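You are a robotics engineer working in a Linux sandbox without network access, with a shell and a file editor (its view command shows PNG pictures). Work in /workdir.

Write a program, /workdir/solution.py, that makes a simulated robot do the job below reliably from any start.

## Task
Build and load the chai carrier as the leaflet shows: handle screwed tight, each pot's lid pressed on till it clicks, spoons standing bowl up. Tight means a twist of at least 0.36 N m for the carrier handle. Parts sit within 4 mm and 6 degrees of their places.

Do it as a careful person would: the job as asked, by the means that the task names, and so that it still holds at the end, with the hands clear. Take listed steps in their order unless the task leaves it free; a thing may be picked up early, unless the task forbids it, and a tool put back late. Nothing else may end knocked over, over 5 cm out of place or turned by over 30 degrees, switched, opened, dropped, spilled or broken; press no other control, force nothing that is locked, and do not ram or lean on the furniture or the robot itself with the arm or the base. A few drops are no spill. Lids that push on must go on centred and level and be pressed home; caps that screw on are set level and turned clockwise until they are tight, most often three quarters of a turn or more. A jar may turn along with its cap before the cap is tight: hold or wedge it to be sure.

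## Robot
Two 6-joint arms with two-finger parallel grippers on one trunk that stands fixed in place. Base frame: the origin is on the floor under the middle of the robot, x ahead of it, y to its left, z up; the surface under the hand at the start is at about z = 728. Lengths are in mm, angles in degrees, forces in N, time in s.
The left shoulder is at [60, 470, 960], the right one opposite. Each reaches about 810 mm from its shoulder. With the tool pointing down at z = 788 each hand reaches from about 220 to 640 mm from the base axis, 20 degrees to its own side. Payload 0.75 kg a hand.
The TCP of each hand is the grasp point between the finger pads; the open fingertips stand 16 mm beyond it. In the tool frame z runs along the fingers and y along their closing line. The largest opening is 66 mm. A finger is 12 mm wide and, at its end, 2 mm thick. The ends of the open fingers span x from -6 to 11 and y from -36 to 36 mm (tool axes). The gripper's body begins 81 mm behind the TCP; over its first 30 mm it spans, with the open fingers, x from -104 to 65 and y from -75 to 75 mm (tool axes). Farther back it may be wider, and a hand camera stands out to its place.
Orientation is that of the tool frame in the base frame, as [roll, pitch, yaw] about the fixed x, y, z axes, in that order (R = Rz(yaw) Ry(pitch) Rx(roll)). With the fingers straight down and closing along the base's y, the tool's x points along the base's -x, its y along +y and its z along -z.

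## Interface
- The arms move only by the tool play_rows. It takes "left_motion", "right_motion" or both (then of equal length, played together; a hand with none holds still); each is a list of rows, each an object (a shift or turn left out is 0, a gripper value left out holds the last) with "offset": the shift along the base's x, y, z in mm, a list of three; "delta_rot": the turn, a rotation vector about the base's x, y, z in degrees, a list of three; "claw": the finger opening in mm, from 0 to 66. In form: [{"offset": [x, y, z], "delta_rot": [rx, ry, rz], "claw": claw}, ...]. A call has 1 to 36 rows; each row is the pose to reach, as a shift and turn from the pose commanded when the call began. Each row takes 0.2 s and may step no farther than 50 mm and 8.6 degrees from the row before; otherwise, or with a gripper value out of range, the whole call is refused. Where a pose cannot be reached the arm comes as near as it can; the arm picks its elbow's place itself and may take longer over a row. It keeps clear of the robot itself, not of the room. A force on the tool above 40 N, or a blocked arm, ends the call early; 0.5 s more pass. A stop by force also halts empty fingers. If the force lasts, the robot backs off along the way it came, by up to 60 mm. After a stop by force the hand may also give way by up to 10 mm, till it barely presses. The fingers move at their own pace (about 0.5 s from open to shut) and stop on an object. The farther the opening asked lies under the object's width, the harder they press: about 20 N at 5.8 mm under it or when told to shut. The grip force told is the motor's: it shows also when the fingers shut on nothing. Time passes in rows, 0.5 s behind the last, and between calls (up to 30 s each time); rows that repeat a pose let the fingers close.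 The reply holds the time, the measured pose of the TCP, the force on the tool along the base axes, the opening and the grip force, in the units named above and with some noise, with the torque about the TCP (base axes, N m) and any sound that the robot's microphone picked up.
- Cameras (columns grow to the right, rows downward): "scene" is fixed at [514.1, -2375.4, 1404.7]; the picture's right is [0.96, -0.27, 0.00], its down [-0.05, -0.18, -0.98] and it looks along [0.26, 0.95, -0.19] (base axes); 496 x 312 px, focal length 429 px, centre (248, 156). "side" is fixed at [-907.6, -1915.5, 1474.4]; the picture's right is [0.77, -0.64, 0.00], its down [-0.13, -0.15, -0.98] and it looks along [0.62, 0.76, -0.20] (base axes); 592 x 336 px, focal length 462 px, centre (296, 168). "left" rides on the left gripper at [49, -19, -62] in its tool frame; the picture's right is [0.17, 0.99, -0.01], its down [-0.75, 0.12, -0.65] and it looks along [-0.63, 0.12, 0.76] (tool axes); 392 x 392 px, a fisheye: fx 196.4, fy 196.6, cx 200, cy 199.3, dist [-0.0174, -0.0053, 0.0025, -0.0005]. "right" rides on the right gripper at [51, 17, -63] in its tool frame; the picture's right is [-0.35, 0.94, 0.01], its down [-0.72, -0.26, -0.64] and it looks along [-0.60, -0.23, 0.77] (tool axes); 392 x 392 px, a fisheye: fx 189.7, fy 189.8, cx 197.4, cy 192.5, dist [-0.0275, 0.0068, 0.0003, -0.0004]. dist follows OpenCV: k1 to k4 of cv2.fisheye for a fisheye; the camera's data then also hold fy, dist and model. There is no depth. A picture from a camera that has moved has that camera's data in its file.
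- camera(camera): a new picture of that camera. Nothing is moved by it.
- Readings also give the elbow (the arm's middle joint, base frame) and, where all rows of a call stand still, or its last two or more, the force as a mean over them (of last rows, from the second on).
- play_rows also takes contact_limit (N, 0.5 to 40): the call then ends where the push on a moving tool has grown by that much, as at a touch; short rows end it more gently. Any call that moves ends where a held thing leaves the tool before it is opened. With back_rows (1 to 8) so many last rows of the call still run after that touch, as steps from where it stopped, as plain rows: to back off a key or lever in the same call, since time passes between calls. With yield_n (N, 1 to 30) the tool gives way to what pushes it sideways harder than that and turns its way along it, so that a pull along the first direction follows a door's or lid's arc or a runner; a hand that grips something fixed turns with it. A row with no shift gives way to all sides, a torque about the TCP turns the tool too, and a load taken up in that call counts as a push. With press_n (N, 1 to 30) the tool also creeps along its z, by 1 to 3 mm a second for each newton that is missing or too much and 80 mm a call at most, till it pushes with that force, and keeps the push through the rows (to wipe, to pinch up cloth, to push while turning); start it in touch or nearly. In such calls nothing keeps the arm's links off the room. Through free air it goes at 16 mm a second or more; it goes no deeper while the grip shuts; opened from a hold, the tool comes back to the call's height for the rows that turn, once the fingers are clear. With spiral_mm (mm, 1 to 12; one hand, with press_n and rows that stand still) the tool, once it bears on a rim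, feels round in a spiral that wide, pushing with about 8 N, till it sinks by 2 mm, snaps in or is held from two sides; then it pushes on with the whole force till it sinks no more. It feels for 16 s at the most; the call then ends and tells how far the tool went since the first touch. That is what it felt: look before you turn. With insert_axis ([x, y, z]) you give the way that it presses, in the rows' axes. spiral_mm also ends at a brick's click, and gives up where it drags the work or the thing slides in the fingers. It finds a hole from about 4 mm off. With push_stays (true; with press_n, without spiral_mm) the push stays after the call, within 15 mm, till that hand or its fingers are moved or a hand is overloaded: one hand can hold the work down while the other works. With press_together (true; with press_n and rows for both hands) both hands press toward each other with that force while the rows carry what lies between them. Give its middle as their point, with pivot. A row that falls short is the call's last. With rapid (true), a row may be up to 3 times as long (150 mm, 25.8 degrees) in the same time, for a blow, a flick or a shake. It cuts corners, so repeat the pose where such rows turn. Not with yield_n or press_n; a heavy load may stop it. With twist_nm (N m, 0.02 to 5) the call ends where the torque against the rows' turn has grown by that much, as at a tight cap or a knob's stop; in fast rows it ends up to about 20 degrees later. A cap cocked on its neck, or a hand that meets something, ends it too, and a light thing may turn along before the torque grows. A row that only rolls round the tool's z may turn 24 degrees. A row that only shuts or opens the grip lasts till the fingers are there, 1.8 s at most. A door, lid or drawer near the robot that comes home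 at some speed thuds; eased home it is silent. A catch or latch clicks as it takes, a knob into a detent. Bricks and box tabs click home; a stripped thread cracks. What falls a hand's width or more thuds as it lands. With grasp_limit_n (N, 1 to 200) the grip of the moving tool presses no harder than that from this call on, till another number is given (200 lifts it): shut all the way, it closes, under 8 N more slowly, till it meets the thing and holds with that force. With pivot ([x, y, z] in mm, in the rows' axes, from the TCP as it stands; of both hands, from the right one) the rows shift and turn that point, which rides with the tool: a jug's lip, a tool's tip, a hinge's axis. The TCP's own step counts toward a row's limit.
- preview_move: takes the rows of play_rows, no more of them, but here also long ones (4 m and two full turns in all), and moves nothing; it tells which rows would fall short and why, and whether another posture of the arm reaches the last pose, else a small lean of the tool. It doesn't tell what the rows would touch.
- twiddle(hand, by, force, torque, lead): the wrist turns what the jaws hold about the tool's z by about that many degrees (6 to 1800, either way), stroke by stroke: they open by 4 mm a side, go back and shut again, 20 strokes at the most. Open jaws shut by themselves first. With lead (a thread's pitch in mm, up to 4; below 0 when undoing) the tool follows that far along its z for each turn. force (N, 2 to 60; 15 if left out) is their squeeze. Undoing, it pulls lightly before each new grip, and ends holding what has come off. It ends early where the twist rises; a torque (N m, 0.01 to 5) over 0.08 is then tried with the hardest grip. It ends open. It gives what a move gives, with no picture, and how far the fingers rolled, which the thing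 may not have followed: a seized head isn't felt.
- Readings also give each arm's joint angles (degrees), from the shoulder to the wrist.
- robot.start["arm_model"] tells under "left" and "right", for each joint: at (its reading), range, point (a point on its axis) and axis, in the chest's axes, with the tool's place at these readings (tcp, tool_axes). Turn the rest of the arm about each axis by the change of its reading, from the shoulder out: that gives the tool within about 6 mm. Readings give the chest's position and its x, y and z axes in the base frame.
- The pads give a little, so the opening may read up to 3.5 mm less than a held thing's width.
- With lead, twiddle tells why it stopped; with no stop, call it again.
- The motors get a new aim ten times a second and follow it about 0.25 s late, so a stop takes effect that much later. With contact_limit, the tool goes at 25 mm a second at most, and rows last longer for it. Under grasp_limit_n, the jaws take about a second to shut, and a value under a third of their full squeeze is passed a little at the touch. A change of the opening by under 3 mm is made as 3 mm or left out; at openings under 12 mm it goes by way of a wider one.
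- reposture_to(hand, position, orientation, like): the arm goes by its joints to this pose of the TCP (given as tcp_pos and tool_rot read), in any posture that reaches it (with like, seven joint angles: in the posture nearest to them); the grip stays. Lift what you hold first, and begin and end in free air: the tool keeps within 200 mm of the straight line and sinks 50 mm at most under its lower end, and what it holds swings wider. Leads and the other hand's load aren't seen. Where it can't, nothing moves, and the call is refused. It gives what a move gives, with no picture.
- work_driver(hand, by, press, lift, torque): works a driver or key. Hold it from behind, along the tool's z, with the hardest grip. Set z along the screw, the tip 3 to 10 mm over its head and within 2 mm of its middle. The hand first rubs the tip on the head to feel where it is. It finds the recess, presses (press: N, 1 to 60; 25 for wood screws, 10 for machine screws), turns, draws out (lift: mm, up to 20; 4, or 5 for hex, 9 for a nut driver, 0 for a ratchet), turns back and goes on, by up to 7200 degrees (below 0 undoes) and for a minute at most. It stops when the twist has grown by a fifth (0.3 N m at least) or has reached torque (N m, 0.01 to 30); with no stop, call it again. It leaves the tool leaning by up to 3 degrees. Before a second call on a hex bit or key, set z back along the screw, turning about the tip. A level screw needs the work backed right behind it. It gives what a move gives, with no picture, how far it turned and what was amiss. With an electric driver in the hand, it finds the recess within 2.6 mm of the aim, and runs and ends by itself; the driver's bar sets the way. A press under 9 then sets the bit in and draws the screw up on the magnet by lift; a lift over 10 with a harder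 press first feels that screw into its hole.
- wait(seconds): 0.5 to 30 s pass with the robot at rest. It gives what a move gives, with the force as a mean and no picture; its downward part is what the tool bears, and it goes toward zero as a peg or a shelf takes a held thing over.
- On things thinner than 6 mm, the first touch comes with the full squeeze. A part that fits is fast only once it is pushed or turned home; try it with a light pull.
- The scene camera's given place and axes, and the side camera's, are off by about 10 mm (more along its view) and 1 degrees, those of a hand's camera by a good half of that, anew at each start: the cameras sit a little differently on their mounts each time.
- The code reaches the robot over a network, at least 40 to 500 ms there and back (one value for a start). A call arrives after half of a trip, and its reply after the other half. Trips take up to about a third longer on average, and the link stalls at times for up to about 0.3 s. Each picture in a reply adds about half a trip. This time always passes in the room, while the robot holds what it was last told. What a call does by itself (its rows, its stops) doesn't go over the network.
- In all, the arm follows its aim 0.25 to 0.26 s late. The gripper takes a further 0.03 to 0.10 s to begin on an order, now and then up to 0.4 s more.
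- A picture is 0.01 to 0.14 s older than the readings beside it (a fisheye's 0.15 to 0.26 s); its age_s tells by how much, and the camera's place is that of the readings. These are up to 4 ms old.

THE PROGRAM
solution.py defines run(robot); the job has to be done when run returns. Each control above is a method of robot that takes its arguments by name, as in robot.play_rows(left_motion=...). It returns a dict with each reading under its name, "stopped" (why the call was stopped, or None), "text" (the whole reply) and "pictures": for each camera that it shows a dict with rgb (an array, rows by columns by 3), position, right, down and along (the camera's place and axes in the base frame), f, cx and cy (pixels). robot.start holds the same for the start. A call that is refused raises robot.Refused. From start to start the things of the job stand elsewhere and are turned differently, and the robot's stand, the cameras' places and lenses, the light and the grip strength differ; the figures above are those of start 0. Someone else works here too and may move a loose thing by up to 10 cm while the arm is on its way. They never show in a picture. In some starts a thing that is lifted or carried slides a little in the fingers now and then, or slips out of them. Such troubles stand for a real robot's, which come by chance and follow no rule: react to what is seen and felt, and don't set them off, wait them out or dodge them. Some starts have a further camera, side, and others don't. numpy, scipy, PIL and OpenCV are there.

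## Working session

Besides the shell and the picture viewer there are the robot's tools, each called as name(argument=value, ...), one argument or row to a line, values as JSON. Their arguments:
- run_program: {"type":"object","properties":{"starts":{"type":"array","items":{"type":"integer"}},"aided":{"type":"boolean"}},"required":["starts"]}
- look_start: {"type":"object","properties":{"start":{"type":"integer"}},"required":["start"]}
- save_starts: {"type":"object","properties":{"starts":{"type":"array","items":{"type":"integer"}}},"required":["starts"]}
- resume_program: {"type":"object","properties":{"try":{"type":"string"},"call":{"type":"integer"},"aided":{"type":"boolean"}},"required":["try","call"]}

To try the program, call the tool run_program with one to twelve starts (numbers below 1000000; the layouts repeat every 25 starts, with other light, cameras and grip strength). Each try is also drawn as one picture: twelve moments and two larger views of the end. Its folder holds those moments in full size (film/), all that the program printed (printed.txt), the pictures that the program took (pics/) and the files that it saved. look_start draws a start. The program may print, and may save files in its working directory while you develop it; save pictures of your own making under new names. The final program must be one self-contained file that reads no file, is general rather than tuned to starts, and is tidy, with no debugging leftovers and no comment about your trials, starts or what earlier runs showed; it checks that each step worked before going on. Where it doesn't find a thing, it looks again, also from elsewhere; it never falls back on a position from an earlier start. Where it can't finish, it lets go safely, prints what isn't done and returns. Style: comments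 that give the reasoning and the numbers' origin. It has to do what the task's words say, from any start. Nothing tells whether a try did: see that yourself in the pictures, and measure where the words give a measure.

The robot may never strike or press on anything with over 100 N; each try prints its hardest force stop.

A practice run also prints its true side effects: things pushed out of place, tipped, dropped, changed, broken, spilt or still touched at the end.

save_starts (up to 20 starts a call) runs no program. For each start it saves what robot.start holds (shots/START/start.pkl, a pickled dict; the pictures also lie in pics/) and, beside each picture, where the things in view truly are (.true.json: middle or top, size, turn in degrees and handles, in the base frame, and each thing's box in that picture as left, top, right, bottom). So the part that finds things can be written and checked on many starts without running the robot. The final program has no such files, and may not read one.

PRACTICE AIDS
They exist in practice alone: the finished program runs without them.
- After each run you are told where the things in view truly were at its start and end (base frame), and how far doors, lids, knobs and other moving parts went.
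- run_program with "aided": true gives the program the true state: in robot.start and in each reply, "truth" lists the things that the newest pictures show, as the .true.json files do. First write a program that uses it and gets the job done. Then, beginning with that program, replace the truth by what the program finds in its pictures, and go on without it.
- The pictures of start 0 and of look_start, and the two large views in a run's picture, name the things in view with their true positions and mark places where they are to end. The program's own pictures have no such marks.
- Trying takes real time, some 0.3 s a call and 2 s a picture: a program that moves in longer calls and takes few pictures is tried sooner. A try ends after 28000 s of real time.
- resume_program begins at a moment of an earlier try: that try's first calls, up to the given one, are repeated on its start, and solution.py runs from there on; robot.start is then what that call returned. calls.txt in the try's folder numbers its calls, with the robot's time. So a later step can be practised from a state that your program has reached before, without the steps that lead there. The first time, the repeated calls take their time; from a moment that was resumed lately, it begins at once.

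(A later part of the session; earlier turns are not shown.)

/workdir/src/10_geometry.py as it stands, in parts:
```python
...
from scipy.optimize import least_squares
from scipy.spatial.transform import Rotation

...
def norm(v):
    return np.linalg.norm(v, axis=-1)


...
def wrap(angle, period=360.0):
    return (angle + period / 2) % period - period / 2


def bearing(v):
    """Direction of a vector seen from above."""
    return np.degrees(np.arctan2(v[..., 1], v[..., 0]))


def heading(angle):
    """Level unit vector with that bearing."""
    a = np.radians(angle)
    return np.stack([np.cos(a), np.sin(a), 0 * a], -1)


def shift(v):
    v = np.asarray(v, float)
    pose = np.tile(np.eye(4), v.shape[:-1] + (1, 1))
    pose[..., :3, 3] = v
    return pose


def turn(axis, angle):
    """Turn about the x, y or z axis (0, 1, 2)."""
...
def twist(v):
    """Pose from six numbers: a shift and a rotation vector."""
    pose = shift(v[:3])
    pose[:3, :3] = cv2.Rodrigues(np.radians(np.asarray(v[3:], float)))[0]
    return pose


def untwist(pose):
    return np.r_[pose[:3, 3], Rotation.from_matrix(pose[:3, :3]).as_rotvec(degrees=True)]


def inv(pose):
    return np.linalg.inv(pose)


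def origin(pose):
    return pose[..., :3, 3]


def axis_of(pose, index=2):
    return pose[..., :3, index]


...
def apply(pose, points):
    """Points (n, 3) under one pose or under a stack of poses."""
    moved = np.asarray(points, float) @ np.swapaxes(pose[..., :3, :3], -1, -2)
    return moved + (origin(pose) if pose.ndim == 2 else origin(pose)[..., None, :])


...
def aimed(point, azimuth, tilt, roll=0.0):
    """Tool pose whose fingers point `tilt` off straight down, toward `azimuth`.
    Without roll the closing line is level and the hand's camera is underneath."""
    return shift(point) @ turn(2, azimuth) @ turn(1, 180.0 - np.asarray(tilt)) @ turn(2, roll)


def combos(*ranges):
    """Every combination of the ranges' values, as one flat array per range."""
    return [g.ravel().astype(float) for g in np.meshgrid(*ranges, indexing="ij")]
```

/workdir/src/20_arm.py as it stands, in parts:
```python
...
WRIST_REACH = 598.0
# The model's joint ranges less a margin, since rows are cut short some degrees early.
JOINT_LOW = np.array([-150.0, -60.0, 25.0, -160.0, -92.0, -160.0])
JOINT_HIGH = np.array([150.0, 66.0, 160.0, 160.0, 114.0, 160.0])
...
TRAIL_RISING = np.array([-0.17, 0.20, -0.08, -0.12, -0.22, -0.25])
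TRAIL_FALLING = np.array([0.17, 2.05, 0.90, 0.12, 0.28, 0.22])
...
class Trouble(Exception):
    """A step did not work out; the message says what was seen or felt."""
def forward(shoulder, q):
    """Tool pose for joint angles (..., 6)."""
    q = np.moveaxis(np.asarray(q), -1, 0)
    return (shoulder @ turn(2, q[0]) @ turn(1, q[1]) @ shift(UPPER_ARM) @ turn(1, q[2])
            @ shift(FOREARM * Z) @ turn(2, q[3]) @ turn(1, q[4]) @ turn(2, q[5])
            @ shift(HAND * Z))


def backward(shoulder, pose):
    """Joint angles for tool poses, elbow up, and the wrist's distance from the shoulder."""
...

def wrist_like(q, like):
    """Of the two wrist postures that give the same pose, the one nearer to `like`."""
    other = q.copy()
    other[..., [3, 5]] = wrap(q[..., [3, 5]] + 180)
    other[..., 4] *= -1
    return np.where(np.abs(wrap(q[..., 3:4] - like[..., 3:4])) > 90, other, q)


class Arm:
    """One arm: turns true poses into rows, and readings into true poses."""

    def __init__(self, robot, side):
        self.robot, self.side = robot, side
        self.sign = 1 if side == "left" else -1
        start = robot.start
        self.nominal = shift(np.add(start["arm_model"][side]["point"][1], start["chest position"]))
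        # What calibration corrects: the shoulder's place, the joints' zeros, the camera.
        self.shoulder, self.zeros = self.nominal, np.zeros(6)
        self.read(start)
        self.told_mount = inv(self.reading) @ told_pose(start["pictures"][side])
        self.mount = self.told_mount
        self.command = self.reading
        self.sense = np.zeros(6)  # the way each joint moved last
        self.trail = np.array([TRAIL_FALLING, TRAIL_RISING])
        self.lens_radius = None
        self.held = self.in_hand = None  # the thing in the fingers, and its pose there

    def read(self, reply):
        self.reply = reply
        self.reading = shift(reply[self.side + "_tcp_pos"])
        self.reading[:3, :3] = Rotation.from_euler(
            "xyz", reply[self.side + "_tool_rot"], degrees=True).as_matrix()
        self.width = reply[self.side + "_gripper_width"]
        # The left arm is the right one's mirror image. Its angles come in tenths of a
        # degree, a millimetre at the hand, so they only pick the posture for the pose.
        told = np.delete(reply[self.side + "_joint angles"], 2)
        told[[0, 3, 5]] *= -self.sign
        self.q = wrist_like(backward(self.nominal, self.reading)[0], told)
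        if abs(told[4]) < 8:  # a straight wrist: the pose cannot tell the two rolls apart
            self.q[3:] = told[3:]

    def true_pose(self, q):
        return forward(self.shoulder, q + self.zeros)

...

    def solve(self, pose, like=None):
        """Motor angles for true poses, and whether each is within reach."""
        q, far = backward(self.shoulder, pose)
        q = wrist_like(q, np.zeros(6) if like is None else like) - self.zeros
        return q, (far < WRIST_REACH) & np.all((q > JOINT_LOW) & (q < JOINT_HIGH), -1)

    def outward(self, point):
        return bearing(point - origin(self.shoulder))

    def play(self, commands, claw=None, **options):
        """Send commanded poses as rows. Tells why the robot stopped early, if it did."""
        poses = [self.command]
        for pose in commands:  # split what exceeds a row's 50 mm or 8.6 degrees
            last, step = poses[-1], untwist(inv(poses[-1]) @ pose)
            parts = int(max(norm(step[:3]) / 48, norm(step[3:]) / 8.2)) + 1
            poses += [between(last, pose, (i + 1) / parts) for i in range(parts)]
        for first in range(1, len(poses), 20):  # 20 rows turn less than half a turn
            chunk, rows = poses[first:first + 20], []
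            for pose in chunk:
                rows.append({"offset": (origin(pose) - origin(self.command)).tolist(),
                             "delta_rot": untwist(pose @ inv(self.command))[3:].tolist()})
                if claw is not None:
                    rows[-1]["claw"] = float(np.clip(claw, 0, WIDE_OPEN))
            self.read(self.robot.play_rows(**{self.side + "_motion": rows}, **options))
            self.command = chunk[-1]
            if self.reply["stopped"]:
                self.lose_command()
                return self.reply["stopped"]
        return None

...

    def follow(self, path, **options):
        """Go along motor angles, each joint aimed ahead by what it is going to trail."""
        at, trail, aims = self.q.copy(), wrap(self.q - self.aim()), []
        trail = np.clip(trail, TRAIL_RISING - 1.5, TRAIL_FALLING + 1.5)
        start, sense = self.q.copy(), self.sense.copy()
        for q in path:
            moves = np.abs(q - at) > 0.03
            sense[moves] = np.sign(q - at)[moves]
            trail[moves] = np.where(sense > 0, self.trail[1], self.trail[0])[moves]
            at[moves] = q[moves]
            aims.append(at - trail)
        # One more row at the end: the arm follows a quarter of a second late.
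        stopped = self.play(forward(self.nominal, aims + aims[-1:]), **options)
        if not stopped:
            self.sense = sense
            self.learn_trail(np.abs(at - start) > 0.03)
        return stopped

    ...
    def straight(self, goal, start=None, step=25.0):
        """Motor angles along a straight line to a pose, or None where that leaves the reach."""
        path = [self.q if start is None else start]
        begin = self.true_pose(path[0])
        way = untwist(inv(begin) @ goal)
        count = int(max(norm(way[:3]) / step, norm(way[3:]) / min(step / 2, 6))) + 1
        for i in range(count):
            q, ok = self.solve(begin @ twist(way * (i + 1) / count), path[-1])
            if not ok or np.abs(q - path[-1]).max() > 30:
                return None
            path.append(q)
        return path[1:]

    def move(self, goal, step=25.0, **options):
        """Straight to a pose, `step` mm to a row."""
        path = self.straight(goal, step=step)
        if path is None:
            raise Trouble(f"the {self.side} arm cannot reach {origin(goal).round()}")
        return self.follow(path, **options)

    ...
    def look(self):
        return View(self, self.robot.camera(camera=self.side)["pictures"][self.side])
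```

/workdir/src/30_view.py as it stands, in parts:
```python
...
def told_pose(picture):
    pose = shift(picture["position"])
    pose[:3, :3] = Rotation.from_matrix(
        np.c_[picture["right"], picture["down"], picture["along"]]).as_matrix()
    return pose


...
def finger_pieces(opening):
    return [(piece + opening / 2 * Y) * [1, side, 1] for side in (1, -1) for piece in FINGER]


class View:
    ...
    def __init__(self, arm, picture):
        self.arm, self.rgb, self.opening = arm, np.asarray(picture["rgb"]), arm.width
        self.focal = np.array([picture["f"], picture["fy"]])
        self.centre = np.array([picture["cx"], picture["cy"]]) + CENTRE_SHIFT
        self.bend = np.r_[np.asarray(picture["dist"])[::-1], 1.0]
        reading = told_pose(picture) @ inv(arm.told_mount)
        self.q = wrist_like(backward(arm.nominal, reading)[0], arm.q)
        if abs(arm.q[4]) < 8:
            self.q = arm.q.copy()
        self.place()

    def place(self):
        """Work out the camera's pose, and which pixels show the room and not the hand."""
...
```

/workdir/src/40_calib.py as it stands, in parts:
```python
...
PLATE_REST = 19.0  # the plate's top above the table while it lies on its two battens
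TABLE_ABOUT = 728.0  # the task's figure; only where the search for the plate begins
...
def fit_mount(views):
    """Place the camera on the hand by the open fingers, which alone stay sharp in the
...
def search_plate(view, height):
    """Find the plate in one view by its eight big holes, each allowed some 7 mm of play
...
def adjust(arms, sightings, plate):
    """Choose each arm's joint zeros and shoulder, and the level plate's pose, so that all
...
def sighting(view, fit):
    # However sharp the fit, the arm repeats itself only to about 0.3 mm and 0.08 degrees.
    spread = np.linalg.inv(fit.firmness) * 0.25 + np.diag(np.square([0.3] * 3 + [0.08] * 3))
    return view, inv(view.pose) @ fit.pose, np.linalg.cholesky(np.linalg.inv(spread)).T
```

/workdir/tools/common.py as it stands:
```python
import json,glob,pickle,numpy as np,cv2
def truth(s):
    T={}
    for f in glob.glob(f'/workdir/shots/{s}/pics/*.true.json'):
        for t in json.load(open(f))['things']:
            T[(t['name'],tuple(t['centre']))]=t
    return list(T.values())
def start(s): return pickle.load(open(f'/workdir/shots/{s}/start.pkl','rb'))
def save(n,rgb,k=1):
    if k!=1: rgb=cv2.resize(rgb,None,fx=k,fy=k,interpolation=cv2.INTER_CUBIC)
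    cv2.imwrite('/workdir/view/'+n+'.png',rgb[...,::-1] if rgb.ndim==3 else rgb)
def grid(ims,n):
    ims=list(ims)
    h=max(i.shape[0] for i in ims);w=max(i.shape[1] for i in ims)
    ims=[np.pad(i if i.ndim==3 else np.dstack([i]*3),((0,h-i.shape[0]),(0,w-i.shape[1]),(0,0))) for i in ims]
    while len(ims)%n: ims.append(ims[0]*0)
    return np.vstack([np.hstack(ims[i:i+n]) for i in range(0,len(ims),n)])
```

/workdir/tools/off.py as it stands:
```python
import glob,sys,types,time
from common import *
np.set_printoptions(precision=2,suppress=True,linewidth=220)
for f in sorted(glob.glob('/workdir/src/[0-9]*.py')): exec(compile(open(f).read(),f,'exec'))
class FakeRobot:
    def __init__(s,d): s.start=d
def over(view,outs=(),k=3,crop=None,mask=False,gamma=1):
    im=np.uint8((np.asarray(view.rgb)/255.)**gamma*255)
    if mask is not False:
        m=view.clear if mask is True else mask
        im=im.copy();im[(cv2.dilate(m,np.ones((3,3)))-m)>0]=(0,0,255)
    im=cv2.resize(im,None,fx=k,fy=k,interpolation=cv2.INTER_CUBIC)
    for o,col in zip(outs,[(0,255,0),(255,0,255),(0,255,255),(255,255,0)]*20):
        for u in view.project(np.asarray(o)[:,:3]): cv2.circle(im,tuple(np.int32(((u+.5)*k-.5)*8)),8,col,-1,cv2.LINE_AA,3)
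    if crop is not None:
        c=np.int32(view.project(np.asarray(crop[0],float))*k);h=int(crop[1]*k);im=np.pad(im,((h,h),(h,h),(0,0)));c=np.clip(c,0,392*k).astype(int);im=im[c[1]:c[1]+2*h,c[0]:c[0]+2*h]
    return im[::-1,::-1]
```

View /workdir/view/a.png

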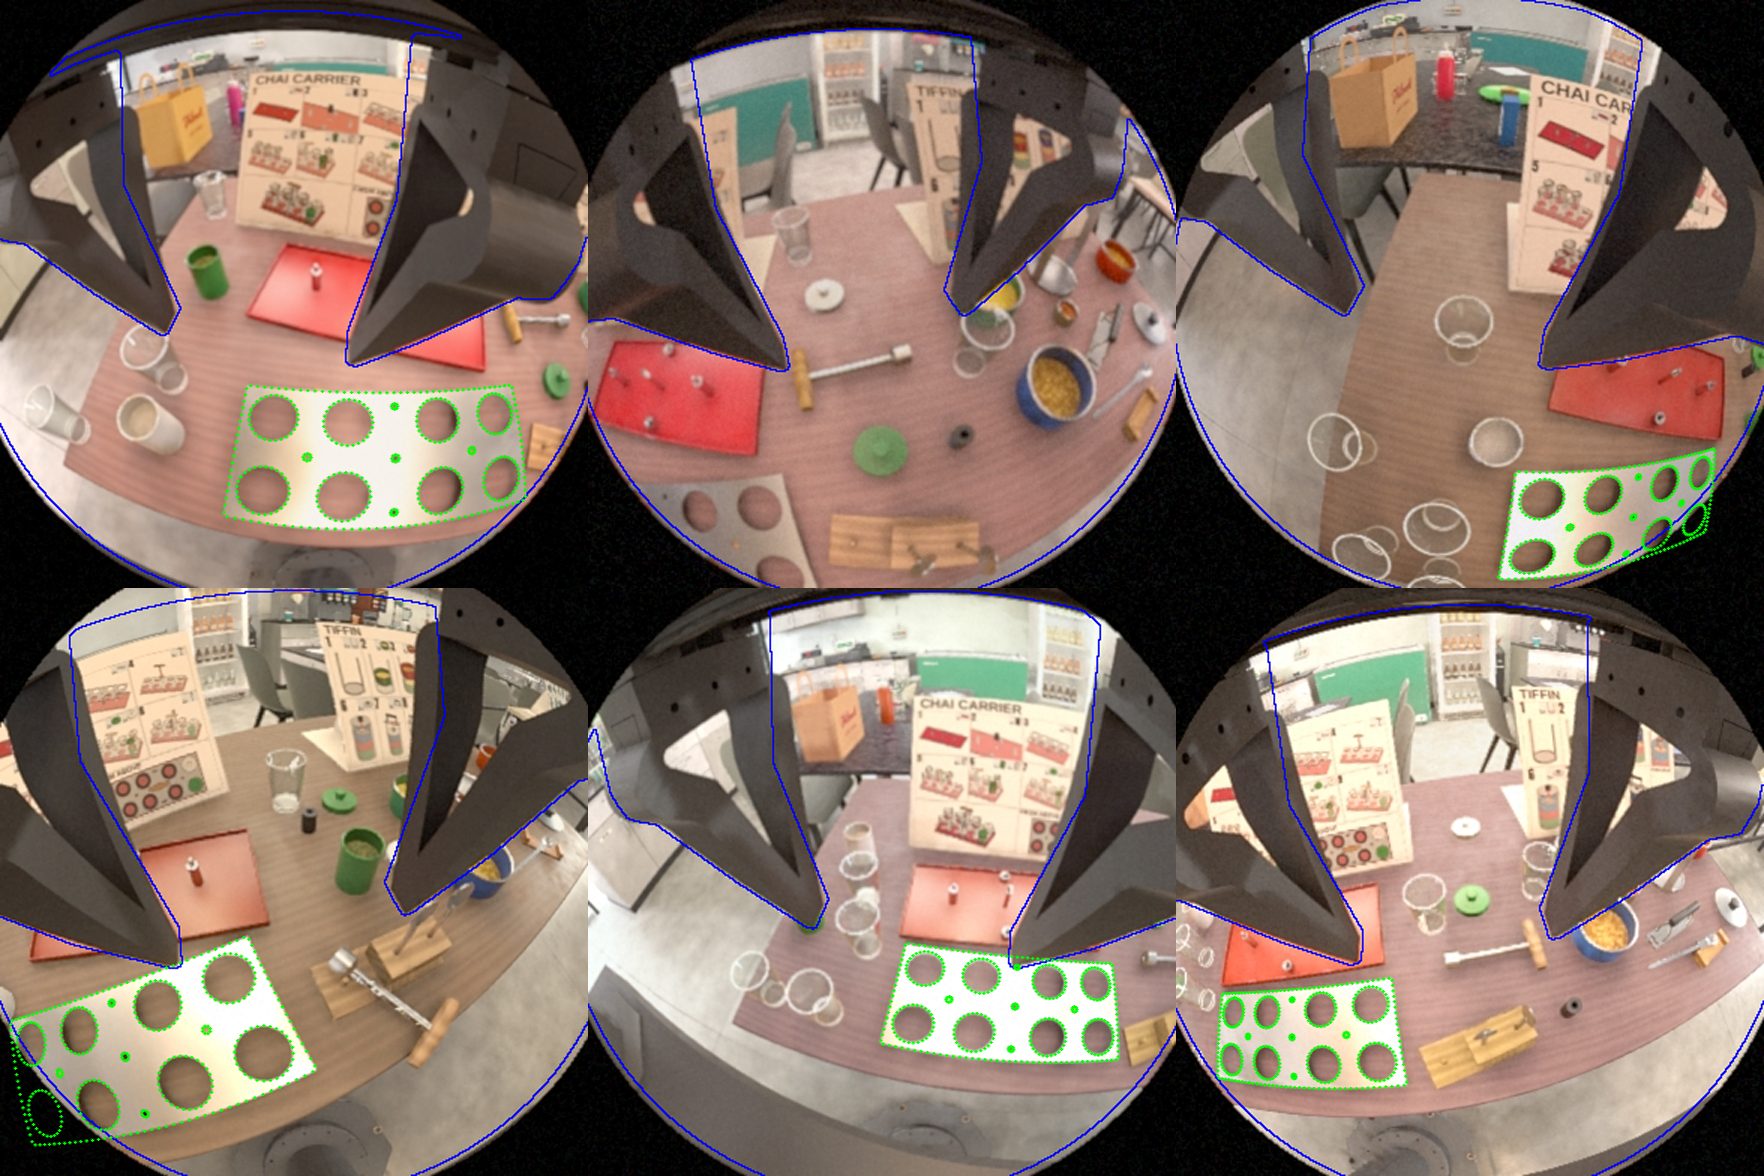

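```bash
cd /workdir; cat > src/50_room.py <<'E'
# --------------------------------------------------------------------------------------
# What stands where, and ways through it.
# --------------------------------------------------------------------------------------
def box(xs, ys, zs):
    return np.c_[tuple(combos(xs, ys, zs))]


# The rest of the hand in tool axes, as convex pieces.
HAND_BODY = [box((-104, 65), (-75, 75), (-81, -115)), box((-40, 40), (-40, 40), (-115, -220)),
             box((35, 68), (-35, 35), (-55, -81))]


def spheres(points, radius):
    return np.c_[points, np.full(len(points), radius)]


def rod(a, b, radius, spacing=8.0):
    return spheres(np.linspace(a, b, int(norm(np.subtract(b, a)) / spacing) + 2), radius)


class Room:
    """The table and everything on it, as spheres that the hands keep away from."""

    def __init__(self, robot):
        self.arms = [Arm(robot, "left"), Arm(robot, "right")]
        self.table = TABLE_ABOUT
        # Till the table has been surveyed, nothing goes lower than the tallest part stands.
        self.floor = TABLE_ABOUT + 170
        self.things, self.fixtures = [], []

    def other(self, arm):
        return self.arms[arm is self.arms[0]]

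    def obstacles(self, arm, ignore=()):
        other = self.other(arm)
        wrist = apply(other.pose, -HAND * Z)
        parts = [spheres(apply(other.pose, np.vstack(self.pieces(other, other.width))), 15),
                 rod(origin(other.pose), wrist, 35, 25), rod(wrist, other.reply[other.side + "_elbow"], 45, 40)]
        parts += [t.spheres() for t in self.things if t not in ignore and t is not arm.held]
        return np.vstack(parts + self.fixtures)

    def pieces(self, arm, opening):
        load = [apply(arm.in_hand, piece) for piece in arm.held.pieces] if arm.held else []
        return finger_pieces(opening) + HAND_BODY + load

    def clearance(self, poses, pieces, obstacles, floor=None):
        """Least gap between the convex pieces, at each of the tool poses, and the
        obstacles or the floor. Gaps over 60 mm are not told apart."""
        gap = np.full(len(poses), 60.0)
        for piece in pieces:
            if floor is not None:
                gap = np.minimum(gap, apply(poses, piece)[..., 2].min(1) - floor)
            faces = np.unique(ConvexHull(piece).equations.round(4), axis=0)
            middle = piece.mean(0)
            apart = cdist(apply(poses, middle[None])[:, 0], obstacles[:, :3]) - obstacles[:, 3]
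            i, j = np.nonzero(apart - norm(piece - middle).max() < gap[:, None])
            local = np.einsum("nij,ni->nj", poses[i, :3, :3], obstacles[j, :3] - origin(poses)[i])
            np.minimum.at(gap, i, (local @ faces[:, :3].T + faces[:, 3]).max(1) - obstacles[j, 3])
        return gap

    def home(self, arm):
        """Out to the arm's own side, high over the table and out of the other's way."""
        return arm.solve(aimed(origin(arm.nominal) + [300, -60 * arm.sign, 50], -12 * arm.sign, 10))[0]

    def raised(self, arm, q, rise):
        """The way straight up from a posture, drawn in toward the shoulder where it must be."""
        pose = arm.true_pose(q)
        for back in (0, 0.3, 0.6, 1.0):
            path = arm.straight(shift(rise * (Z - back * heading(arm.outward(origin(pose))))) @ pose, q)
            if path is not None:
                return path
        return []

    def route(self, arm, goal, ignore=()):
        """Motor angles that lead to a posture without touching anything, or None."""
        pieces, obstacles = self.pieces(arm, arm.width), self.obstacles(arm, ignore)
        ends = arm.true_pose(np.array([arm.q, goal]))
        end_gaps = self.clearance(ends, pieces, obstacles, self.floor)
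        for via in ([], [self.home(arm)]):
            for up, down in ((0, 0), (60, 0), (0, 60), (60, 60), (130, 0), (0, 130), (130, 60),
                             (60, 130), (130, 130), (200, 130), (130, 200), (200, 200)):
                first = [arm.q] + (self.raised(arm, arm.q, up) if up else [])
                last = ([goal] + (self.raised(arm, goal, down) if down else []))[::-1]
                path = first
                for q in via + last[:1]:
                    count = int(np.max(np.abs(q - path[-1]) / [3.5, 3.5, 4.5, 7, 6, 7])) + 1
                    path = path + list(np.linspace(path[-1], q, count + 1)[1:])
                path = np.array(path + last[1:])
                poses = arm.true_pose(np.vstack([path, (path[1:] + path[:-1]) / 2]))
                # 22 mm allows for sag and cut corners; near the ends, what they leave will do.
                away = cdist(origin(poses), origin(ends))
                need = np.minimum(22, (end_gaps - 3 + 0.2 * np.maximum(away - 40, 0)).min(1))
                if np.all(self.clearance(poses, pieces, obstacles, self.floor) >= need):
                    return path[1:]
        return None

    def travel(self, arm, goal, ignore=()):
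        path = self.route(arm, goal, ignore)
        if path is None:
            raise Trouble(f"no free way for the {arm.side} arm")
        stopped = arm.follow(path)
        if stopped:
            raise Trouble(f"the {arm.side} arm was stopped on its way: {stopped}")


E
sed -i 's/^from scipy.spatial.transform import Rotation$/from scipy.spatial import ConvexHull\nfrom scipy.spatial.distance import cdist\n&/' src/10_geometry.py
cat >> src/40_calib.py <<'E'
# Postures that work every joint over the range that the job needs: how far the hand stands
# back from the plate and to its side, its height, and its azimuth, tilt and roll.
CALIBRATION_POSTURES = [(20, 60, 230, 0, 5, -100), (90, -40, 215, 30, 40, -60), (140, 0, 215, 0, 55, 0),
                        (60, -110, 215, 50, 35, 10), (-20, 0, 205, 0, 22, 0), (60, 110, 215, -50, 35, -10),
                        (90, 40, 215, -30, 40, 60), (20, -60, 230, 0, 5, 100), (130, 0, 330, 0, 15, 40)]


def calibrate(room):
    """Calibrate both arms. Gives the plate's pose and the pictures taken on the way."""
    sightings, views = [], []
    for arm in room.arms:
        room.travel(room.other(arm), room.home(room.other(arm)))
        plate = None
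        for x, y in ((330, 120), (350, 40), (280, 220)):
            room.travel(arm, arm.solve(aimed([x, y * arm.sign, TABLE_ABOUT + 290], -50 * arm.sign, 15,
                                             -30 * arm.sign))[0])
            own = [arm.look()]
            plate = search_plate(own[0], TABLE_ABOUT + PLATE_REST)
            if plate:
                break
        if not plate:
            raise Trouble("the ring plate is nowhere to be seen")
        centre = origin(plate.pose) * [1, 1, 0] + TABLE_ABOUT * Z
        out = arm.outward(centre)
        for back, side, height, azimuth, tilt, roll in CALIBRATION_POSTURES:
            spots = apply(turn(2, out), [[-back - more, side, height] for more in range(0, 200, 15)])
            q, ok = arm.solve(aimed(centre + spots, out + azimuth, tilt, roll))
            if ok.any() and room.route(arm, q[ok][0]) is not None:
                room.travel(arm, q[ok][0])
                own.append(arm.look())
        arm.mount = fit_mount(own)
        for view in own:
            view.place()
            fit = search_plate(view, origin(plate.pose)[2])
            if fit:
                sightings.append(sighting(view, fit))
        views += own
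    plate, misfit = adjust(room.arms, sightings, plate.pose)
    note("calibration misfit", misfit)  #DEV
    for view in views:
        view.place()
    room.table = origin(plate)[2] - PLATE_REST
    return plate, views


E
cat > src/dev.py <<'E'
# ---------------- development only ----------------
import pickle, time, traceback, sys, io
np.set_printoptions(precision=1, suppress=True, linewidth=220)
DEV = {'views': [], 'calls': 0, 'log': [], 'truth': {}, 'clock': 0, 'rec': []}
def _fmt(a): return round(float(a), 2) if isinstance(a, (float, np.floating)) else a
def note(*a): print(f"[{DEV['calls']}/{len(DEV['views'])}]", *map(_fmt, a))
def record(tag, *a): DEV['rec'].append((tag, DEV['calls'], len(DEV['views']), a))
class Spy:
    def __init__(s, robot): s._r = robot; s.start = robot.start; s.Refused = robot.Refused
    def __getattr__(s, name):
        f = getattr(s._r, name)
        def call(**kw):
            r = f(**kw); DEV['calls'] += 1
            if 'truth' in r: DEV['truth'] = r['truth']
            DEV['clock'] = r.get('clock', DEV['clock'])
            DEV['log'].append((DEV['calls'], name, kw, {k: v for k, v in r.items() if k not in ('pictures',)}))
            extra = {k: v for k, v in r.items() if not k.startswith(('left_', 'right_', 'chest', 'left joints', 'right joints')) and k not in ('text', 'truth', 'pictures', 'clock', 'taken') and v}
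            if extra: note('   robot says', extra)
            return r
        return call
_look = Arm.look
def _devlook(self):
    v = _look(self); v.index = len(DEV['views']); v.truth = DEV['truth']; v.call = DEV['calls']; DEV['views'].append(v); return v
Arm.look = _devlook
class _P(pickle.Pickler):
    def persistent_id(s, o):
        if isinstance(o, Spy): return 'ROBOT'
        if isinstance(o, type) and globals().get(o.__name__) is o and o.__module__ == Arm.__module__: return o.__name__
def dump(name, obj):
    with open(name, 'wb') as f: _P(f).dump(obj)
def load(name, robot=None):
    class U(pickle.Unpickler):
        def persistent_load(s, pid): return robot if pid == 'ROBOT' else globals()[pid]
    return U(open(name, 'rb')).load()
def checkpoint(tag, obj):
    dump(f'ck_{tag}.pkl', (DEV['calls'], obj)); note('CHECKPOINT', tag, 'call', DEV['calls'], 'clock', DEV['clock'])
def restore(path, robot):
    DEV['calls'], obj = load(path, robot); return obj
def true(name): return [t for t in DEV['truth'] if name in t['name']]
def tsay(name): return [(t['centre'], t['yaw'], t['tilt']) for t in true(name)]
def run(robot):
    t0 = time.time(); DEV['truth'] = robot.start.get('truth', {})
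    try: experiment(Spy(robot))
    except Exception: print(traceback.format_exc())
    finally:
        dump('views.pkl', DEV['views']); dump('log.pkl', DEV['log']); dump('rec.pkl', DEV['rec'])
        print('real', round(time.time() - t0), 'cpu', round(time.process_time())); print(' ' * 3000)
E
cat > build.sh <<'E'
#!/bin/bash
# build.sh exp/file.py -> dev build ; build.sh -> final build
cd /workdir
if [ -n "$1" ]; then cat src/[0-9]*.py src/dev.py "$@" > solution.py; else cat src/[0-9]*.py | grep -v '#DEV' > solution.py; fi
python3 -c "exec(open('solution.py').read())"
E
chmod +x build.sh; mkdir -p exp; cat >> tools/off.py <<'E'
exec(compile(open('/workdir/src/dev.py').read(),'/workdir/src/dev.py','exec'))
np.set_printoptions(precision=2,suppress=True,linewidth=220)
def rd(run,name): return load(glob.glob(f'/workdir/runs/{run}')[0]+f'/{name}.pkl')
E
cat > exp/e1.py <<'E'
def experiment(robot):
    room=Room(robot);L,R=room.arms
    plate,views=calibrate(room)
    note(origin(plate),bearing(axis_of(plate,0)),tsay('plate'))
    for a in room.arms: note(a.zeros,untwist(inv(a.nominal)@a.shoulder),a.trail)
    room.travel(R,room.home(R))
    checkpoint('cal',(room,plate))
    off=origin(plate)-true('plate')[0]['centre']-[0,0,1.5]
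    room.floor=room.table+95
    def go(a,p,daz,tilt,roll=0,like=None):
        q,ok=a.solve(aimed(p,a.outward(p)+daz,tilt,roll),like)
        if not ok: note('unreachable',p,q);return False
        room.travel(a,q);note('at',origin(a.pose)-p,a.q-q);return True
    # the left gripper as seen by the right camera
    go(R,np.array([330,-190,1080.]),25,40)
    for roll in(-135,-90,-45,0,45,90,135):
        go(L,np.array([350,40,1000.]),-34,0,roll);R.look();record('L',L.pose)
    room.travel(R,room.home(R))
    rng=np.random.default_rng(0)
    p=np.array([540,40,900.]);go(L,p,0,35);T=aimed(p,L.outward(p),35)
    for i in range(14):
        T=shift(rng.normal(0,2,3) if i<8 else [0,0,-4])@T;out=[]
        for k in range(4 if i<8 else 1):L.move(T,step=8);out.append(origin(L.pose)-origin(T))
        note('fine',*out)
    b=np.array(true('base')[0]['centre'])+off
    for d,t in(([-40,60,90],30),([-90,60,80],45),([-30,150,90],25)):
        if go(L,b+d,0,t):L.look()
    room.travel(L,room.home(L))
    room.floor=room.table+140
    for d,t in(([-40,-60,100],35),([-90,-60,80],45)):
        if go(R,b+d,0,t):R.look()
    room.floor=room.table+30
    for p,daz,t in(([600,-245,800],-20,20),([510,-250,810],-25,0),([540,-190,800],-80,10),([440,-270,810],-100,0),([430,-270,900],-25,0),([300,-340,920],-25,0),([250,-275,900],-45,0),([240,-275,840],-45,0),([235,-275,900],-45,0)):
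        if go(R,np.array(p,float),daz,t):R.look()
    room.floor=room.table+140
    room.travel(R,room.home(R))
    room.floor=room.table+95
    for p,daz,t in(([270,290,850],0,10),([350,310,850],0,20),([510,270,850],0,20)):
        if go(L,np.array(p,float),daz,t):L.look()
    for p,daz,t in(([560,10,900],10,50),([540,-60,900],10,60)):
        if go(L,np.array(p,float),daz,t,-30):L.look()
    room.travel(L,room.home(L))
    for p,daz,t in(([570,-140,900],-10,40),([570,-140,960],-10,50)):
        if go(R,np.array(p,float),daz,t,10):R.look()
E
./build.sh exp/e1.py
```

```text
(no output)
```

run_program(
  starts=[0],
  aided=true,
)

```text
start 0: the program ran to its end; ended at 153 s after 72 calls; force stops 0; side effects: none; picture: runs/006_start0/film.png
truly, at the start (base frame, mm): carrier base middle [554.0, 19.0, 756.0], turned -101.0 degrees; spacer sleeve middle [410.0, -347.0, 745.0], turned -123.0 degrees; ring plate middle [339.0, 1.0, 746.0], turned 92.0 degrees; cutting glass middle [497.0, -400.0, 771.0], turned -138.0 degrees; cutting glass middle [292.0, 387.0, 771.0], turned -138.0 degrees; cutting glass middle [403.0, 269.0, 771.0], turned 19.0 degrees; cutting glass middle [507.0, 334.0, 771.0], turned -68.0 degrees; cutting glass middle [764.0, 327.0, 771.0], turned -46.0 degrees; cutting glass middle [758.0, -216.0, 771.0], turned 13.0 degrees; white sugar pot middle [330.0, 253.0, 763.0], turned 76.0 degrees; green fennel pot middle [559.0, 260.0, 763.0], turned -41.0 degrees; stirring spoon middle [315.0, -263.0, 794.0], turned 116.0 degrees; stirring spoon middle [301.0, -306.0, 794.0], turned 159.0 degrees; carrier handle middle [530.0, -258.0, 740.0], turned 180.0 degrees; white pot lid middle [653.0, -245.0, 742.0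], turned -159.0 degrees; green pot lid middle [425.0, -264.0, 742.0], turned -17.0 degrees
truly, at the end (base frame, mm): carrier base middle [554.0, 19.0, 756.0], turned -101.0 degrees; spacer sleeve middle [410.0, -347.0, 745.0], turned -123.0 degrees; ring plate middle [339.0, 1.0, 746.0], turned 92.0 degrees; cutting glass middle [497.0, -400.0, 771.0], turned -138.0 degrees; cutting glass middle [292.0, 387.0, 771.0], turned -138.0 degrees; cutting glass middle [403.0, 269.0, 771.0], turned 19.0 degrees; cutting glass middle [507.0, 334.0, 771.0], turned -68.0 degrees; cutting glass middle [764.0, 327.0, 771.0], turned -46.0 degrees; cutting glass middle [758.0, -216.0, 771.0], turned 13.0 degrees; white sugar pot middle [330.0, 253.0, 763.0], turned 76.0 degrees; green fennel pot middle [559.0, 260.0, 763.0], turned -41.0 degrees; stirring spoon middle [315.0, -263.0, 794.0], turned 116.0 degrees; stirring spoon middle [301.0, -306.0, 794.0], turned 159.0 degrees; carrier handle middle [530.0, -258.0, 740.0], turned 180.0 degrees; white pot lid middle [653.0, -245.0, 742.0], turned -159.0 degrees; green pot lid middle [425.0, -264.0, 742.0], turned -17.0 degrees
```

```bash
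cd /workdir; cut -c1-220 runs/006_start0/printed.txt
```

```text
[8/3]    robot says {'left hand out of reach, approached as far as the arm can': "row 20 (row 20: the arm can't take that pose from this posture; short by 7.0 mm and 5.0 degrees)"}
[9/3]    robot says {'left hand out of reach, approached as far as the arm can': "row 1 (row 1: the arm can't take that pose from this posture; short by 7.0 mm and 4.0 degrees)"}
[30/13]    robot says {'right hand out of reach, approached as far as the arm can': "row 20 (row 20: the arm can't take that pose from this posture; short by 6.0 mm and 4.0 degrees)"}
[31/13]    robot says {'right hand out of reach, approached as far as the arm can': "row 1 (row 1: the arm can't take that pose from this posture; short by 6.0 mm and 4.0 degrees)"}
[33/14]    robot says {'right hand out of reach, approached as far as the arm can': "row 1 (row 1: the arm can't take that pose from this posture; short by 14.0 mm and 7.0 degrees)"}
[37/16]    robot says {'right hand out of reach, approached as far as the arm can': 'row 6 (row 6: joint 5 at its end (1 is at the shoulder); short by 20.0 mm and 7.0 degrees)'}
[38/16]    robot says {'right hand out of reach, approached as far as the arm can': 'row 6 (row 6: joint 5 at its end (1 is at the shoulder); short by 17.0 mm and 6.0 degrees)'}
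[41/17]    robot says {'right hand out of reach, approached as far as the arm can': 'row 1 (row 1: joint 5 at its end (1 is at the shoulder); short by 15.0 mm and 8.0 degrees)'}
[42/17]    robot says {'right hand out of reach, approached as far as the arm can': "row 14 (row 14: the arm would meet the robot's body; short by 12.0 mm and 3.0 degrees)"}
[45/18]    robot says {'right hand out of reach, approached as far as the arm can': "row 1 (row 1: the arm would meet the robot's body; short by 4.0 mm and 2.0 degrees)"}
[46/18]    robot says {'right hand out of reach, approached as far as the arm can': 'row 9 (row 9: joint 4 at its end (1 is at the shoulder); short by 1.0 mm and 3.0 degrees)'}
[50/19]    robot says {'right hand out of reach, approached as far as the arm can': 'row 17 (row 17: joint 6 at its end (1 is at the shoulder); short by 12.0 mm and 4.0 degrees)'}
[52/20] calibration misfit [15.6 15.  28.1 26.7 20.6 12.9 25.  23.3  5.5 12.3  6.2  7.8  8.6  9.   8.2  4.7 27.8 26.9]
[52/20] [345.7  -5.3 741.2] -89.8 [([339.0, 1.0, 746.0], 92.0, 0)]
[52/20] [-0.7  1.1 -0.9  3.2  0.   1.9] [ 0.6 -0.5 -0.1  0.6 -0.   0. ] [[-0.6  2.6  0.1 -0.3  1.1 -0.7]
 [-1.1  1.1 -1.   0.3  0.6 -1.1]]
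[52/20] [-0.8  0.1  0.3  0.6 -1.5 -3. ] [ 0.  -0.3 -0.  -0.3 -0.1  0.2] [[ 1.1  1.6  1.8 -0.7 -0.1  1. ]
 [ 0.2 -0.3 -1.   0.4  0.5 -1.1]]
[53/20]    robot says {'right hand out of reach, approached as far as the arm can': 'row 2 (row 2: joint 6 at its end (1 is at the shoulder); short by 8.0 mm and 4.0 degrees)'}
[54/20]    robot says {'right hand out of reach, approached as far as the arm can': 'row 1 (row 1: joint 6 at its end (1 is at the shoulder); short by 8.0 mm and 1.0 degrees)'}
[55/20] CHECKPOINT cal call 55 clock 125.5
[56/20]    robot says {'right hand out of reach, approached as far as the arm can': 'row 3 (row 3: joint 6 at its end (1 is at the shoulder); short by 12.0 mm and 3.0 degrees)'}
[57/20]    robot says {'right hand out of reach, approached as far as the arm can': 'row 2 (row 2: joint 6 at its end (1 is at the shoulder); short by 17.0 mm and 3.0 degrees)'}
[57/20] at [-380.6   72.9   -6.3] [  89.9    3.1   -3.   115.4 -121.3 -129.4]
[58/20] at [ -6.1 -15.2  12.1] [ -0.2  -1.3   0.1  -3.3  -3.1 -12.5]
[60/21] at [ -8.  -13.4   4.2] [  0.5   3.8  -7.4  -5.4   5.  -12.7]
[62/22] at [ -5.6 -13.7  20.6] [ -0.2   6.3 -15.2  -3.   10.6 -13.5]
[64/23]    robot says {'left hand out of reach, approached as far as the arm can': 'row 1 (row 1: the arm is stretched; short by 7.0 mm and 2.0 degrees)'}
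[64/23] at [ -8.5 -21.7  34.3] [ -0.2  15.4 -35.1  -5.5  22.2 -65. ]
[66/24]    robot says {'left hand out of reach, approached as far as the arm can': 'row 1 (row 1: the arm is stretched; short by 4.0 mm and 4.0 degrees)'}
[67/24] at [ -7.  -17.9  12.7] [ -0.3  13.3 -26.4  -4.   18.4 -99.6]
[69/25]    robot says {'left hand out of reach, approached as far as the arm can': 'row 17 (row 17: the arm is stretched; short by 2.0 mm and 3.0 degrees)'}
[70/25]    robot says {'left hand out of reach, approached as far as the arm can': 'row 3 (row 3: the arm is stretched; short by 1.0 mm and 7.0 degrees)'}
[70/25] at [-14.  -29.   32.5] [   0.1   18.2  -40.    -9.6   23.9 -194.1]
[71/26] unreachable [ 350.   40. 1000.] [-55.2  33.   51.3  -3.6  95.  167.3]
Traceback (most recent call last):
  File "solution.py", line 817, in run
    try: experiment(Spy(robot))
         ~~~~~~~~~~^^^^^^^^^^^^
  File "solution.py", line 839, in experiment
    room.travel(R,room.home(R))
    ~~~~~~~~~~~^^^^^^^^^^^^^^^^
  File "solution.py", line 769, in travel
    raise Trouble(f"no free way for the {arm.side} arm")
<run_path>.Trouble: no free way for the right arm

real 115 cpu 10
                                                                                                                                                                                                                            
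```

```bash
cd /workdir/tools; python3 -c "
from off import *
np.set_printoptions(precision=1)
L=rd('006_start0','log');d=start(0)
A={s:Arm(FakeRobot(d),s) for s in('left','right')}
for n,name,kw,r in L[:34]:
    if name!='play_rows':continue
    side=list(kw)[0].split('_')[0];a=A[side];rows=kw[side+'_motion']
    P=[]
    for row in rows:
        T=twist([0,0,0]+row['delta_rot'])@a.command;T[:3,3]=origin(a.command)+row['offset'];P.append(T)
    a.command=P[-1];a.read(r)
    print(n,side,len(rows),'q',a.q,'err',wrap(a.q-a.aim()),r['clock'])
    if n in(8,):print(backward(a.nominal,np.array(P))[0][::2]);print(r['text'][-420:])
"
```

```text
1 right 10 q [ 10.9 -17.1 116.    0.8  69.3  -1.4] err [-0.1  0.6 -0.9  0.5  0.8 -0.4] 2.7
2 left 6 q [-52.5   6.   90.4   0.4  67.8 -32.5] err [-0.   1.6 -1.  -0.4  0.8  0.1] 4.9
4 left 10 q [-54.4  35.1  56.    0.2  82.9 -93.9] err [-0.1 -0.7  0.8  0.9 -0.4 -0.2] 8.9
6 left 13 q [ -77.1    9.9  109.6   46.9   40.6 -137.2] err [-0.2  1.6 -0.7  0.3  1.2  0. ] 13.1
8 left 20 q [-63.5  -3.8 132.2  -7.4   1.1  -7.3] err [ -1.1   1.2  -2.6 -10.9   4.5   6. ] 18.7
[[ -76.9    6.6  106.9   43.3   43.5 -133.3]
 [ -76.9    3.7  102.5   38.6   48.9 -126.6]
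 [ -75.3    2.7  107.6   34.5   41.6 -113.2]
 [ -73.6    1.7  111.3   30.4   35.6  -99.9]
 [ -71.9    0.7  114.9   26.2   29.6  -86.6]
 [ -70.1   -0.4  118.5   22.1   23.6  -73.3]
 [ -68.4   -1.4  122.2   17.9   17.6  -59.9]
 [ -66.7   -2.4  125.8   13.8   11.6  -46.6]
 [ -65.    -3.4  129.4    9.7    5.6  -33.3]
 [ -63.2   -4.5  133.  -174.5    0.4  160. ]]
]
right_tool_rot: [179.5, 11.8, -168.0]
right_wrist_force: [10.3, 2.8, 4.9]
right_torque: [-0.12, 0.34, -0.03]
right_gripper_width: 66.0
right_grip_force: 0.2
right_joint angles: [10.9, -17.0, 0.0, 116.0, 0.8, 69.3, -1.4]
right_elbow: [29.8, -476.1, 1264.1]
left joints allow a turn about the tool's z of: [210.0, -300.0]
chest position: [-0.3, 0.1, 960.0]
chest axes: [[1.0, 0.0, 0.0], [0.0, 1.0, 0.0], [0.0, 0.0, 1.0]]
9 left 3 q [-63.4  -3.9 132.4  -7.9   1.   -6.6] err [-2.7  2.1 -6.1 -7.2 10.4 -6.6] 19.9
11 left 16 q [-85.2  28.5  75.9  30.6  68.8 -85.6] err [ 0.4  2.2 -6.3 -6.6  2.5 -6.6] 24.7
13 left 17 q [-61.3  37.1  59.7  -1.8  66.2 -11.6] err [ -1.3   5.5 -11.3  -2.2  11.6 -12.4] 29.7
15 left 19 q [-38.7  28.6  77.  -31.1  70.5  60. ] err [ -3.9   4.7  -7.    5.6   5.6 -20.1] 35.0
17 left 13 q [-50.2   9.5 106.6 -32.7  38.1 109.2] err [ -5.5   2.   -4.   14.   -0.7 -29.2] 39.2
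19 left 14 q [-70.2  42.3  42.4   5.8  92.2  78.7] err [ -3.4   7.3 -13.4   4.6   9.6 -15.1] 43.5
21 left 15 q [-63.3   9.   78.6   1.   83.5  25.1] err [ -3.7   7.9 -10.1   1.8   9.4 -15.5] 48.1
23 left 18 q [-13.1 -15.9 114.3  -3.1  74.9 -12.7] err [ -3.    2.5  -3.6  -2.    6.9 -14.2] 57.0
24 right 13 q [52.7  5.6 90.8 -0.9 67.1 33.1] err [-0.1 -0.6  0.4 -0.1  0.4 -0. ] 60.5
26 right 20 q [ 64.4  34.3  59.    0.2  83.7 -93.6] err [-0.7  1.2 -2.3  1.1  2.9 -0.6] 66.5
28 right 13 q [  41.1    8.7  111.2   45.2   42.5 -137.3] err [-0.3  2.1 -2.  -1.3  3.2  1.1] 70.6
30 right 20 q [ 55.8  -6.4 135.   35.3   1.3 -49.1] err [ -1.2   1.   -2.5  31.3   4.7 -35.8] 76.5
31 right 3 q [ 55.9  -6.7 135.3  37.3   1.1 -50.1] err [ -2.9   1.9  -5.9  37.3  10.8 -50.2] 77.6
33 right 13 q [ 55.8  -6.5 135.3  41.2   1.6 -55.3] err [ 22.9 -29.5  48.8   3.  -63.3  25.9] 79.5
```

```bash
cd /workdir; cat > tools/ed.py <<'E'
def sub(f,*pairs):
    f='/workdir/'+(f if '/' in f else 'src/'+f);s=open(f).read()
    for a,b in zip(pairs[::2],pairs[1::2]):
        if isinstance(a,tuple):
            assert s.count(a[0])==1,(f,a[0],s.count(a[0]));i=s.index(a[0]);j=s.index(a[1],i+1) if a[1] else len(s);s=s[:i]+b+s[j:]
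        else:
            assert s.count(a)==1,(f,a,s.count(a));s=s.replace(a,b)
    open(f,'w').write(s)
E
cd tools; python3 - <<'E'
from ed import sub
sub('20_arm.py',
("def wrist_like","class Arm"),"",
"# The model's joint ranges less a margin, since rows are cut short some degrees early.\n","# The model's joint ranges less a margin, since rows are cut short some degrees early. The\n# wrist always stays bent one way: rows also fall short where it comes nearly straight.\n",
"-160.0, -92.0, -160.0","-160.0, 14.0, -160.0",
("        # The left arm is the right one's mirror","    def true_pose"),"        # The told joint angles come in tenths of a degree, a millimetre at the hand.\n        self.q = backward(self.nominal, self.reading)[0]\n\n",
"def solve(self, pose, like=None)","def solve(self, pose)",
"q = wrist_like(q, np.zeros(6) if like is None else like) - self.zeros","q = q - self.zeros",
"""        self.command = self.reading
        self.sense = np.zeros(6)  # the way each joint moved last
        self.trail = np.array([TRAIL_FALLING, TRAIL_RISING])
""","""        self.trail = np.array([TRAIL_FALLING, TRAIL_RISING])
        self.guess_command()
""",
("            if self.reply[\"stopped\"]:","    def follow"),'''            short = [text for key, text in self.reply.items() if "out of reach" in key]
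            if self.reply["stopped"] or short:
                self.guess_command()
                return self.reply["stopped"] or short[0]
        return None

    def guess_command(self):
        """Rows count from the commanded pose, which is not told. At the start and after a
        stop it lies about where the arm stands, less its sag."""
        self.command = forward(self.nominal, self.q - self.trail.mean(0))
        self.command_known = False
        self.sense = np.zeros(6)  # the way each joint moved last

    def fix_command(self):
        """In free air: make the commanded pose known again by naming it outright."""
        if self.command_known:
            return
        angles = Rotation.from_matrix(self.command[:3, :3]).as_euler("xyz", degrees=True)
        try:
            self.read(self.robot.reposture_to(
                hand=self.side, position=origin(self.command).tolist(), orientation=angles.tolist(),
                like=list(self.reply[self.side + "_joint angles"])))
        except self.robot.Refused:
            return
        self.command_known = not self.reply["stopped"]
        self.trail = np.array([TRAIL_FALLING, TRAIL_RISING])

    def aim(self):
        return backward(self.nominal, self.command)[0]

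''',
"self.solve(begin @ twist(way * (i + 1) / count), path[-1])","self.solve(begin @ twist(way * (i + 1) / count))")
sub('30_view.py',("        reading = told_pose(picture) @ inv","        self.place()\n\n    def place"),"        self.q = backward(arm.nominal, told_pose(picture) @ inv(arm.told_mount))[0]\n")
sub('40_calib.py',"    sightings, views = [], []\n","    sightings, views = [], []\n    for arm in room.arms:\n        arm.fix_command()\n","(140, 0, 215, 0, 55, 0)","(70, 0, 235, 0, 42, 0)")
sub('exp/e1.py',",like=None","","roll),like)","roll))","(-135,-90,-45,0,45,90,135)","(-180,-135,-90,-45,0,45,90)")
E
cd ..; ./build.sh exp/e1.py
```

```text
(no output)
```

run_program(
  starts=[0],
  aided=true,
)

```text
start 0: the program ran to its end; ended at 276 s after 144 calls; force stops 0; side effects: none; picture: runs/007_start0/film.png
truly, at the start (base frame, mm): carrier base middle [554.0, 19.0, 756.0], turned -101.0 degrees; spacer sleeve middle [410.0, -347.0, 745.0], turned -123.0 degrees; ring plate middle [339.0, 1.0, 746.0], turned 92.0 degrees; cutting glass middle [497.0, -400.0, 771.0], turned -138.0 degrees; cutting glass middle [292.0, 387.0, 771.0], turned -138.0 degrees; cutting glass middle [403.0, 269.0, 771.0], turned 19.0 degrees; cutting glass middle [507.0, 334.0, 771.0], turned -68.0 degrees; cutting glass middle [764.0, 327.0, 771.0], turned -46.0 degrees; cutting glass middle [758.0, -216.0, 771.0], turned 13.0 degrees; white sugar pot middle [330.0, 253.0, 763.0], turned 76.0 degrees; green fennel pot middle [559.0, 260.0, 763.0], turned -41.0 degrees; stirring spoon middle [315.0, -263.0, 794.0], turned 116.0 degrees; stirring spoon middle [301.0, -306.0, 794.0], turned 159.0 degrees; carrier handle middle [530.0, -258.0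, 740.0], turned 180.0 degrees; white pot lid middle [653.0, -245.0, 742.0], turned -159.0 degrees; green pot lid middle [425.0, -264.0, 742.0], turned -17.0 degrees
truly, at the end (base frame, mm): carrier base middle [554.0, 19.0, 756.0], turned -101.0 degrees; spacer sleeve middle [410.0, -347.0, 745.0], turned -123.0 degrees; ring plate middle [339.0, 1.0, 746.0], turned 92.0 degrees; cutting glass middle [497.0, -400.0, 771.0], turned -138.0 degrees; cutting glass middle [292.0, 387.0, 771.0], turned -138.0 degrees; cutting glass middle [403.0, 269.0, 771.0], turned 19.0 degrees; cutting glass middle [507.0, 334.0, 771.0], turned -68.0 degrees; cutting glass middle [764.0, 327.0, 771.0], turned -46.0 degrees; cutting glass middle [758.0, -216.0, 771.0], turned 13.0 degrees; white sugar pot middle [330.0, 253.0, 763.0], turned 76.0 degrees; green fennel pot middle [559.0, 260.0, 763.0], turned -41.0 degrees; stirring spoon middle [315.0, -263.0, 794.0], turned 116.0 degrees; stirring spoon middle [301.0, -306.0, 794.0], turned 159.0 degrees; carrier handle middle [545.0, -306.0, 740.0], turned 178.0 degrees; white pot lid middle [653.0, -245.0, 742.0], turned -159.0 degrees; green pot lid middle [425.0, -264.0, 742.0], turned -17.0 degrees
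```

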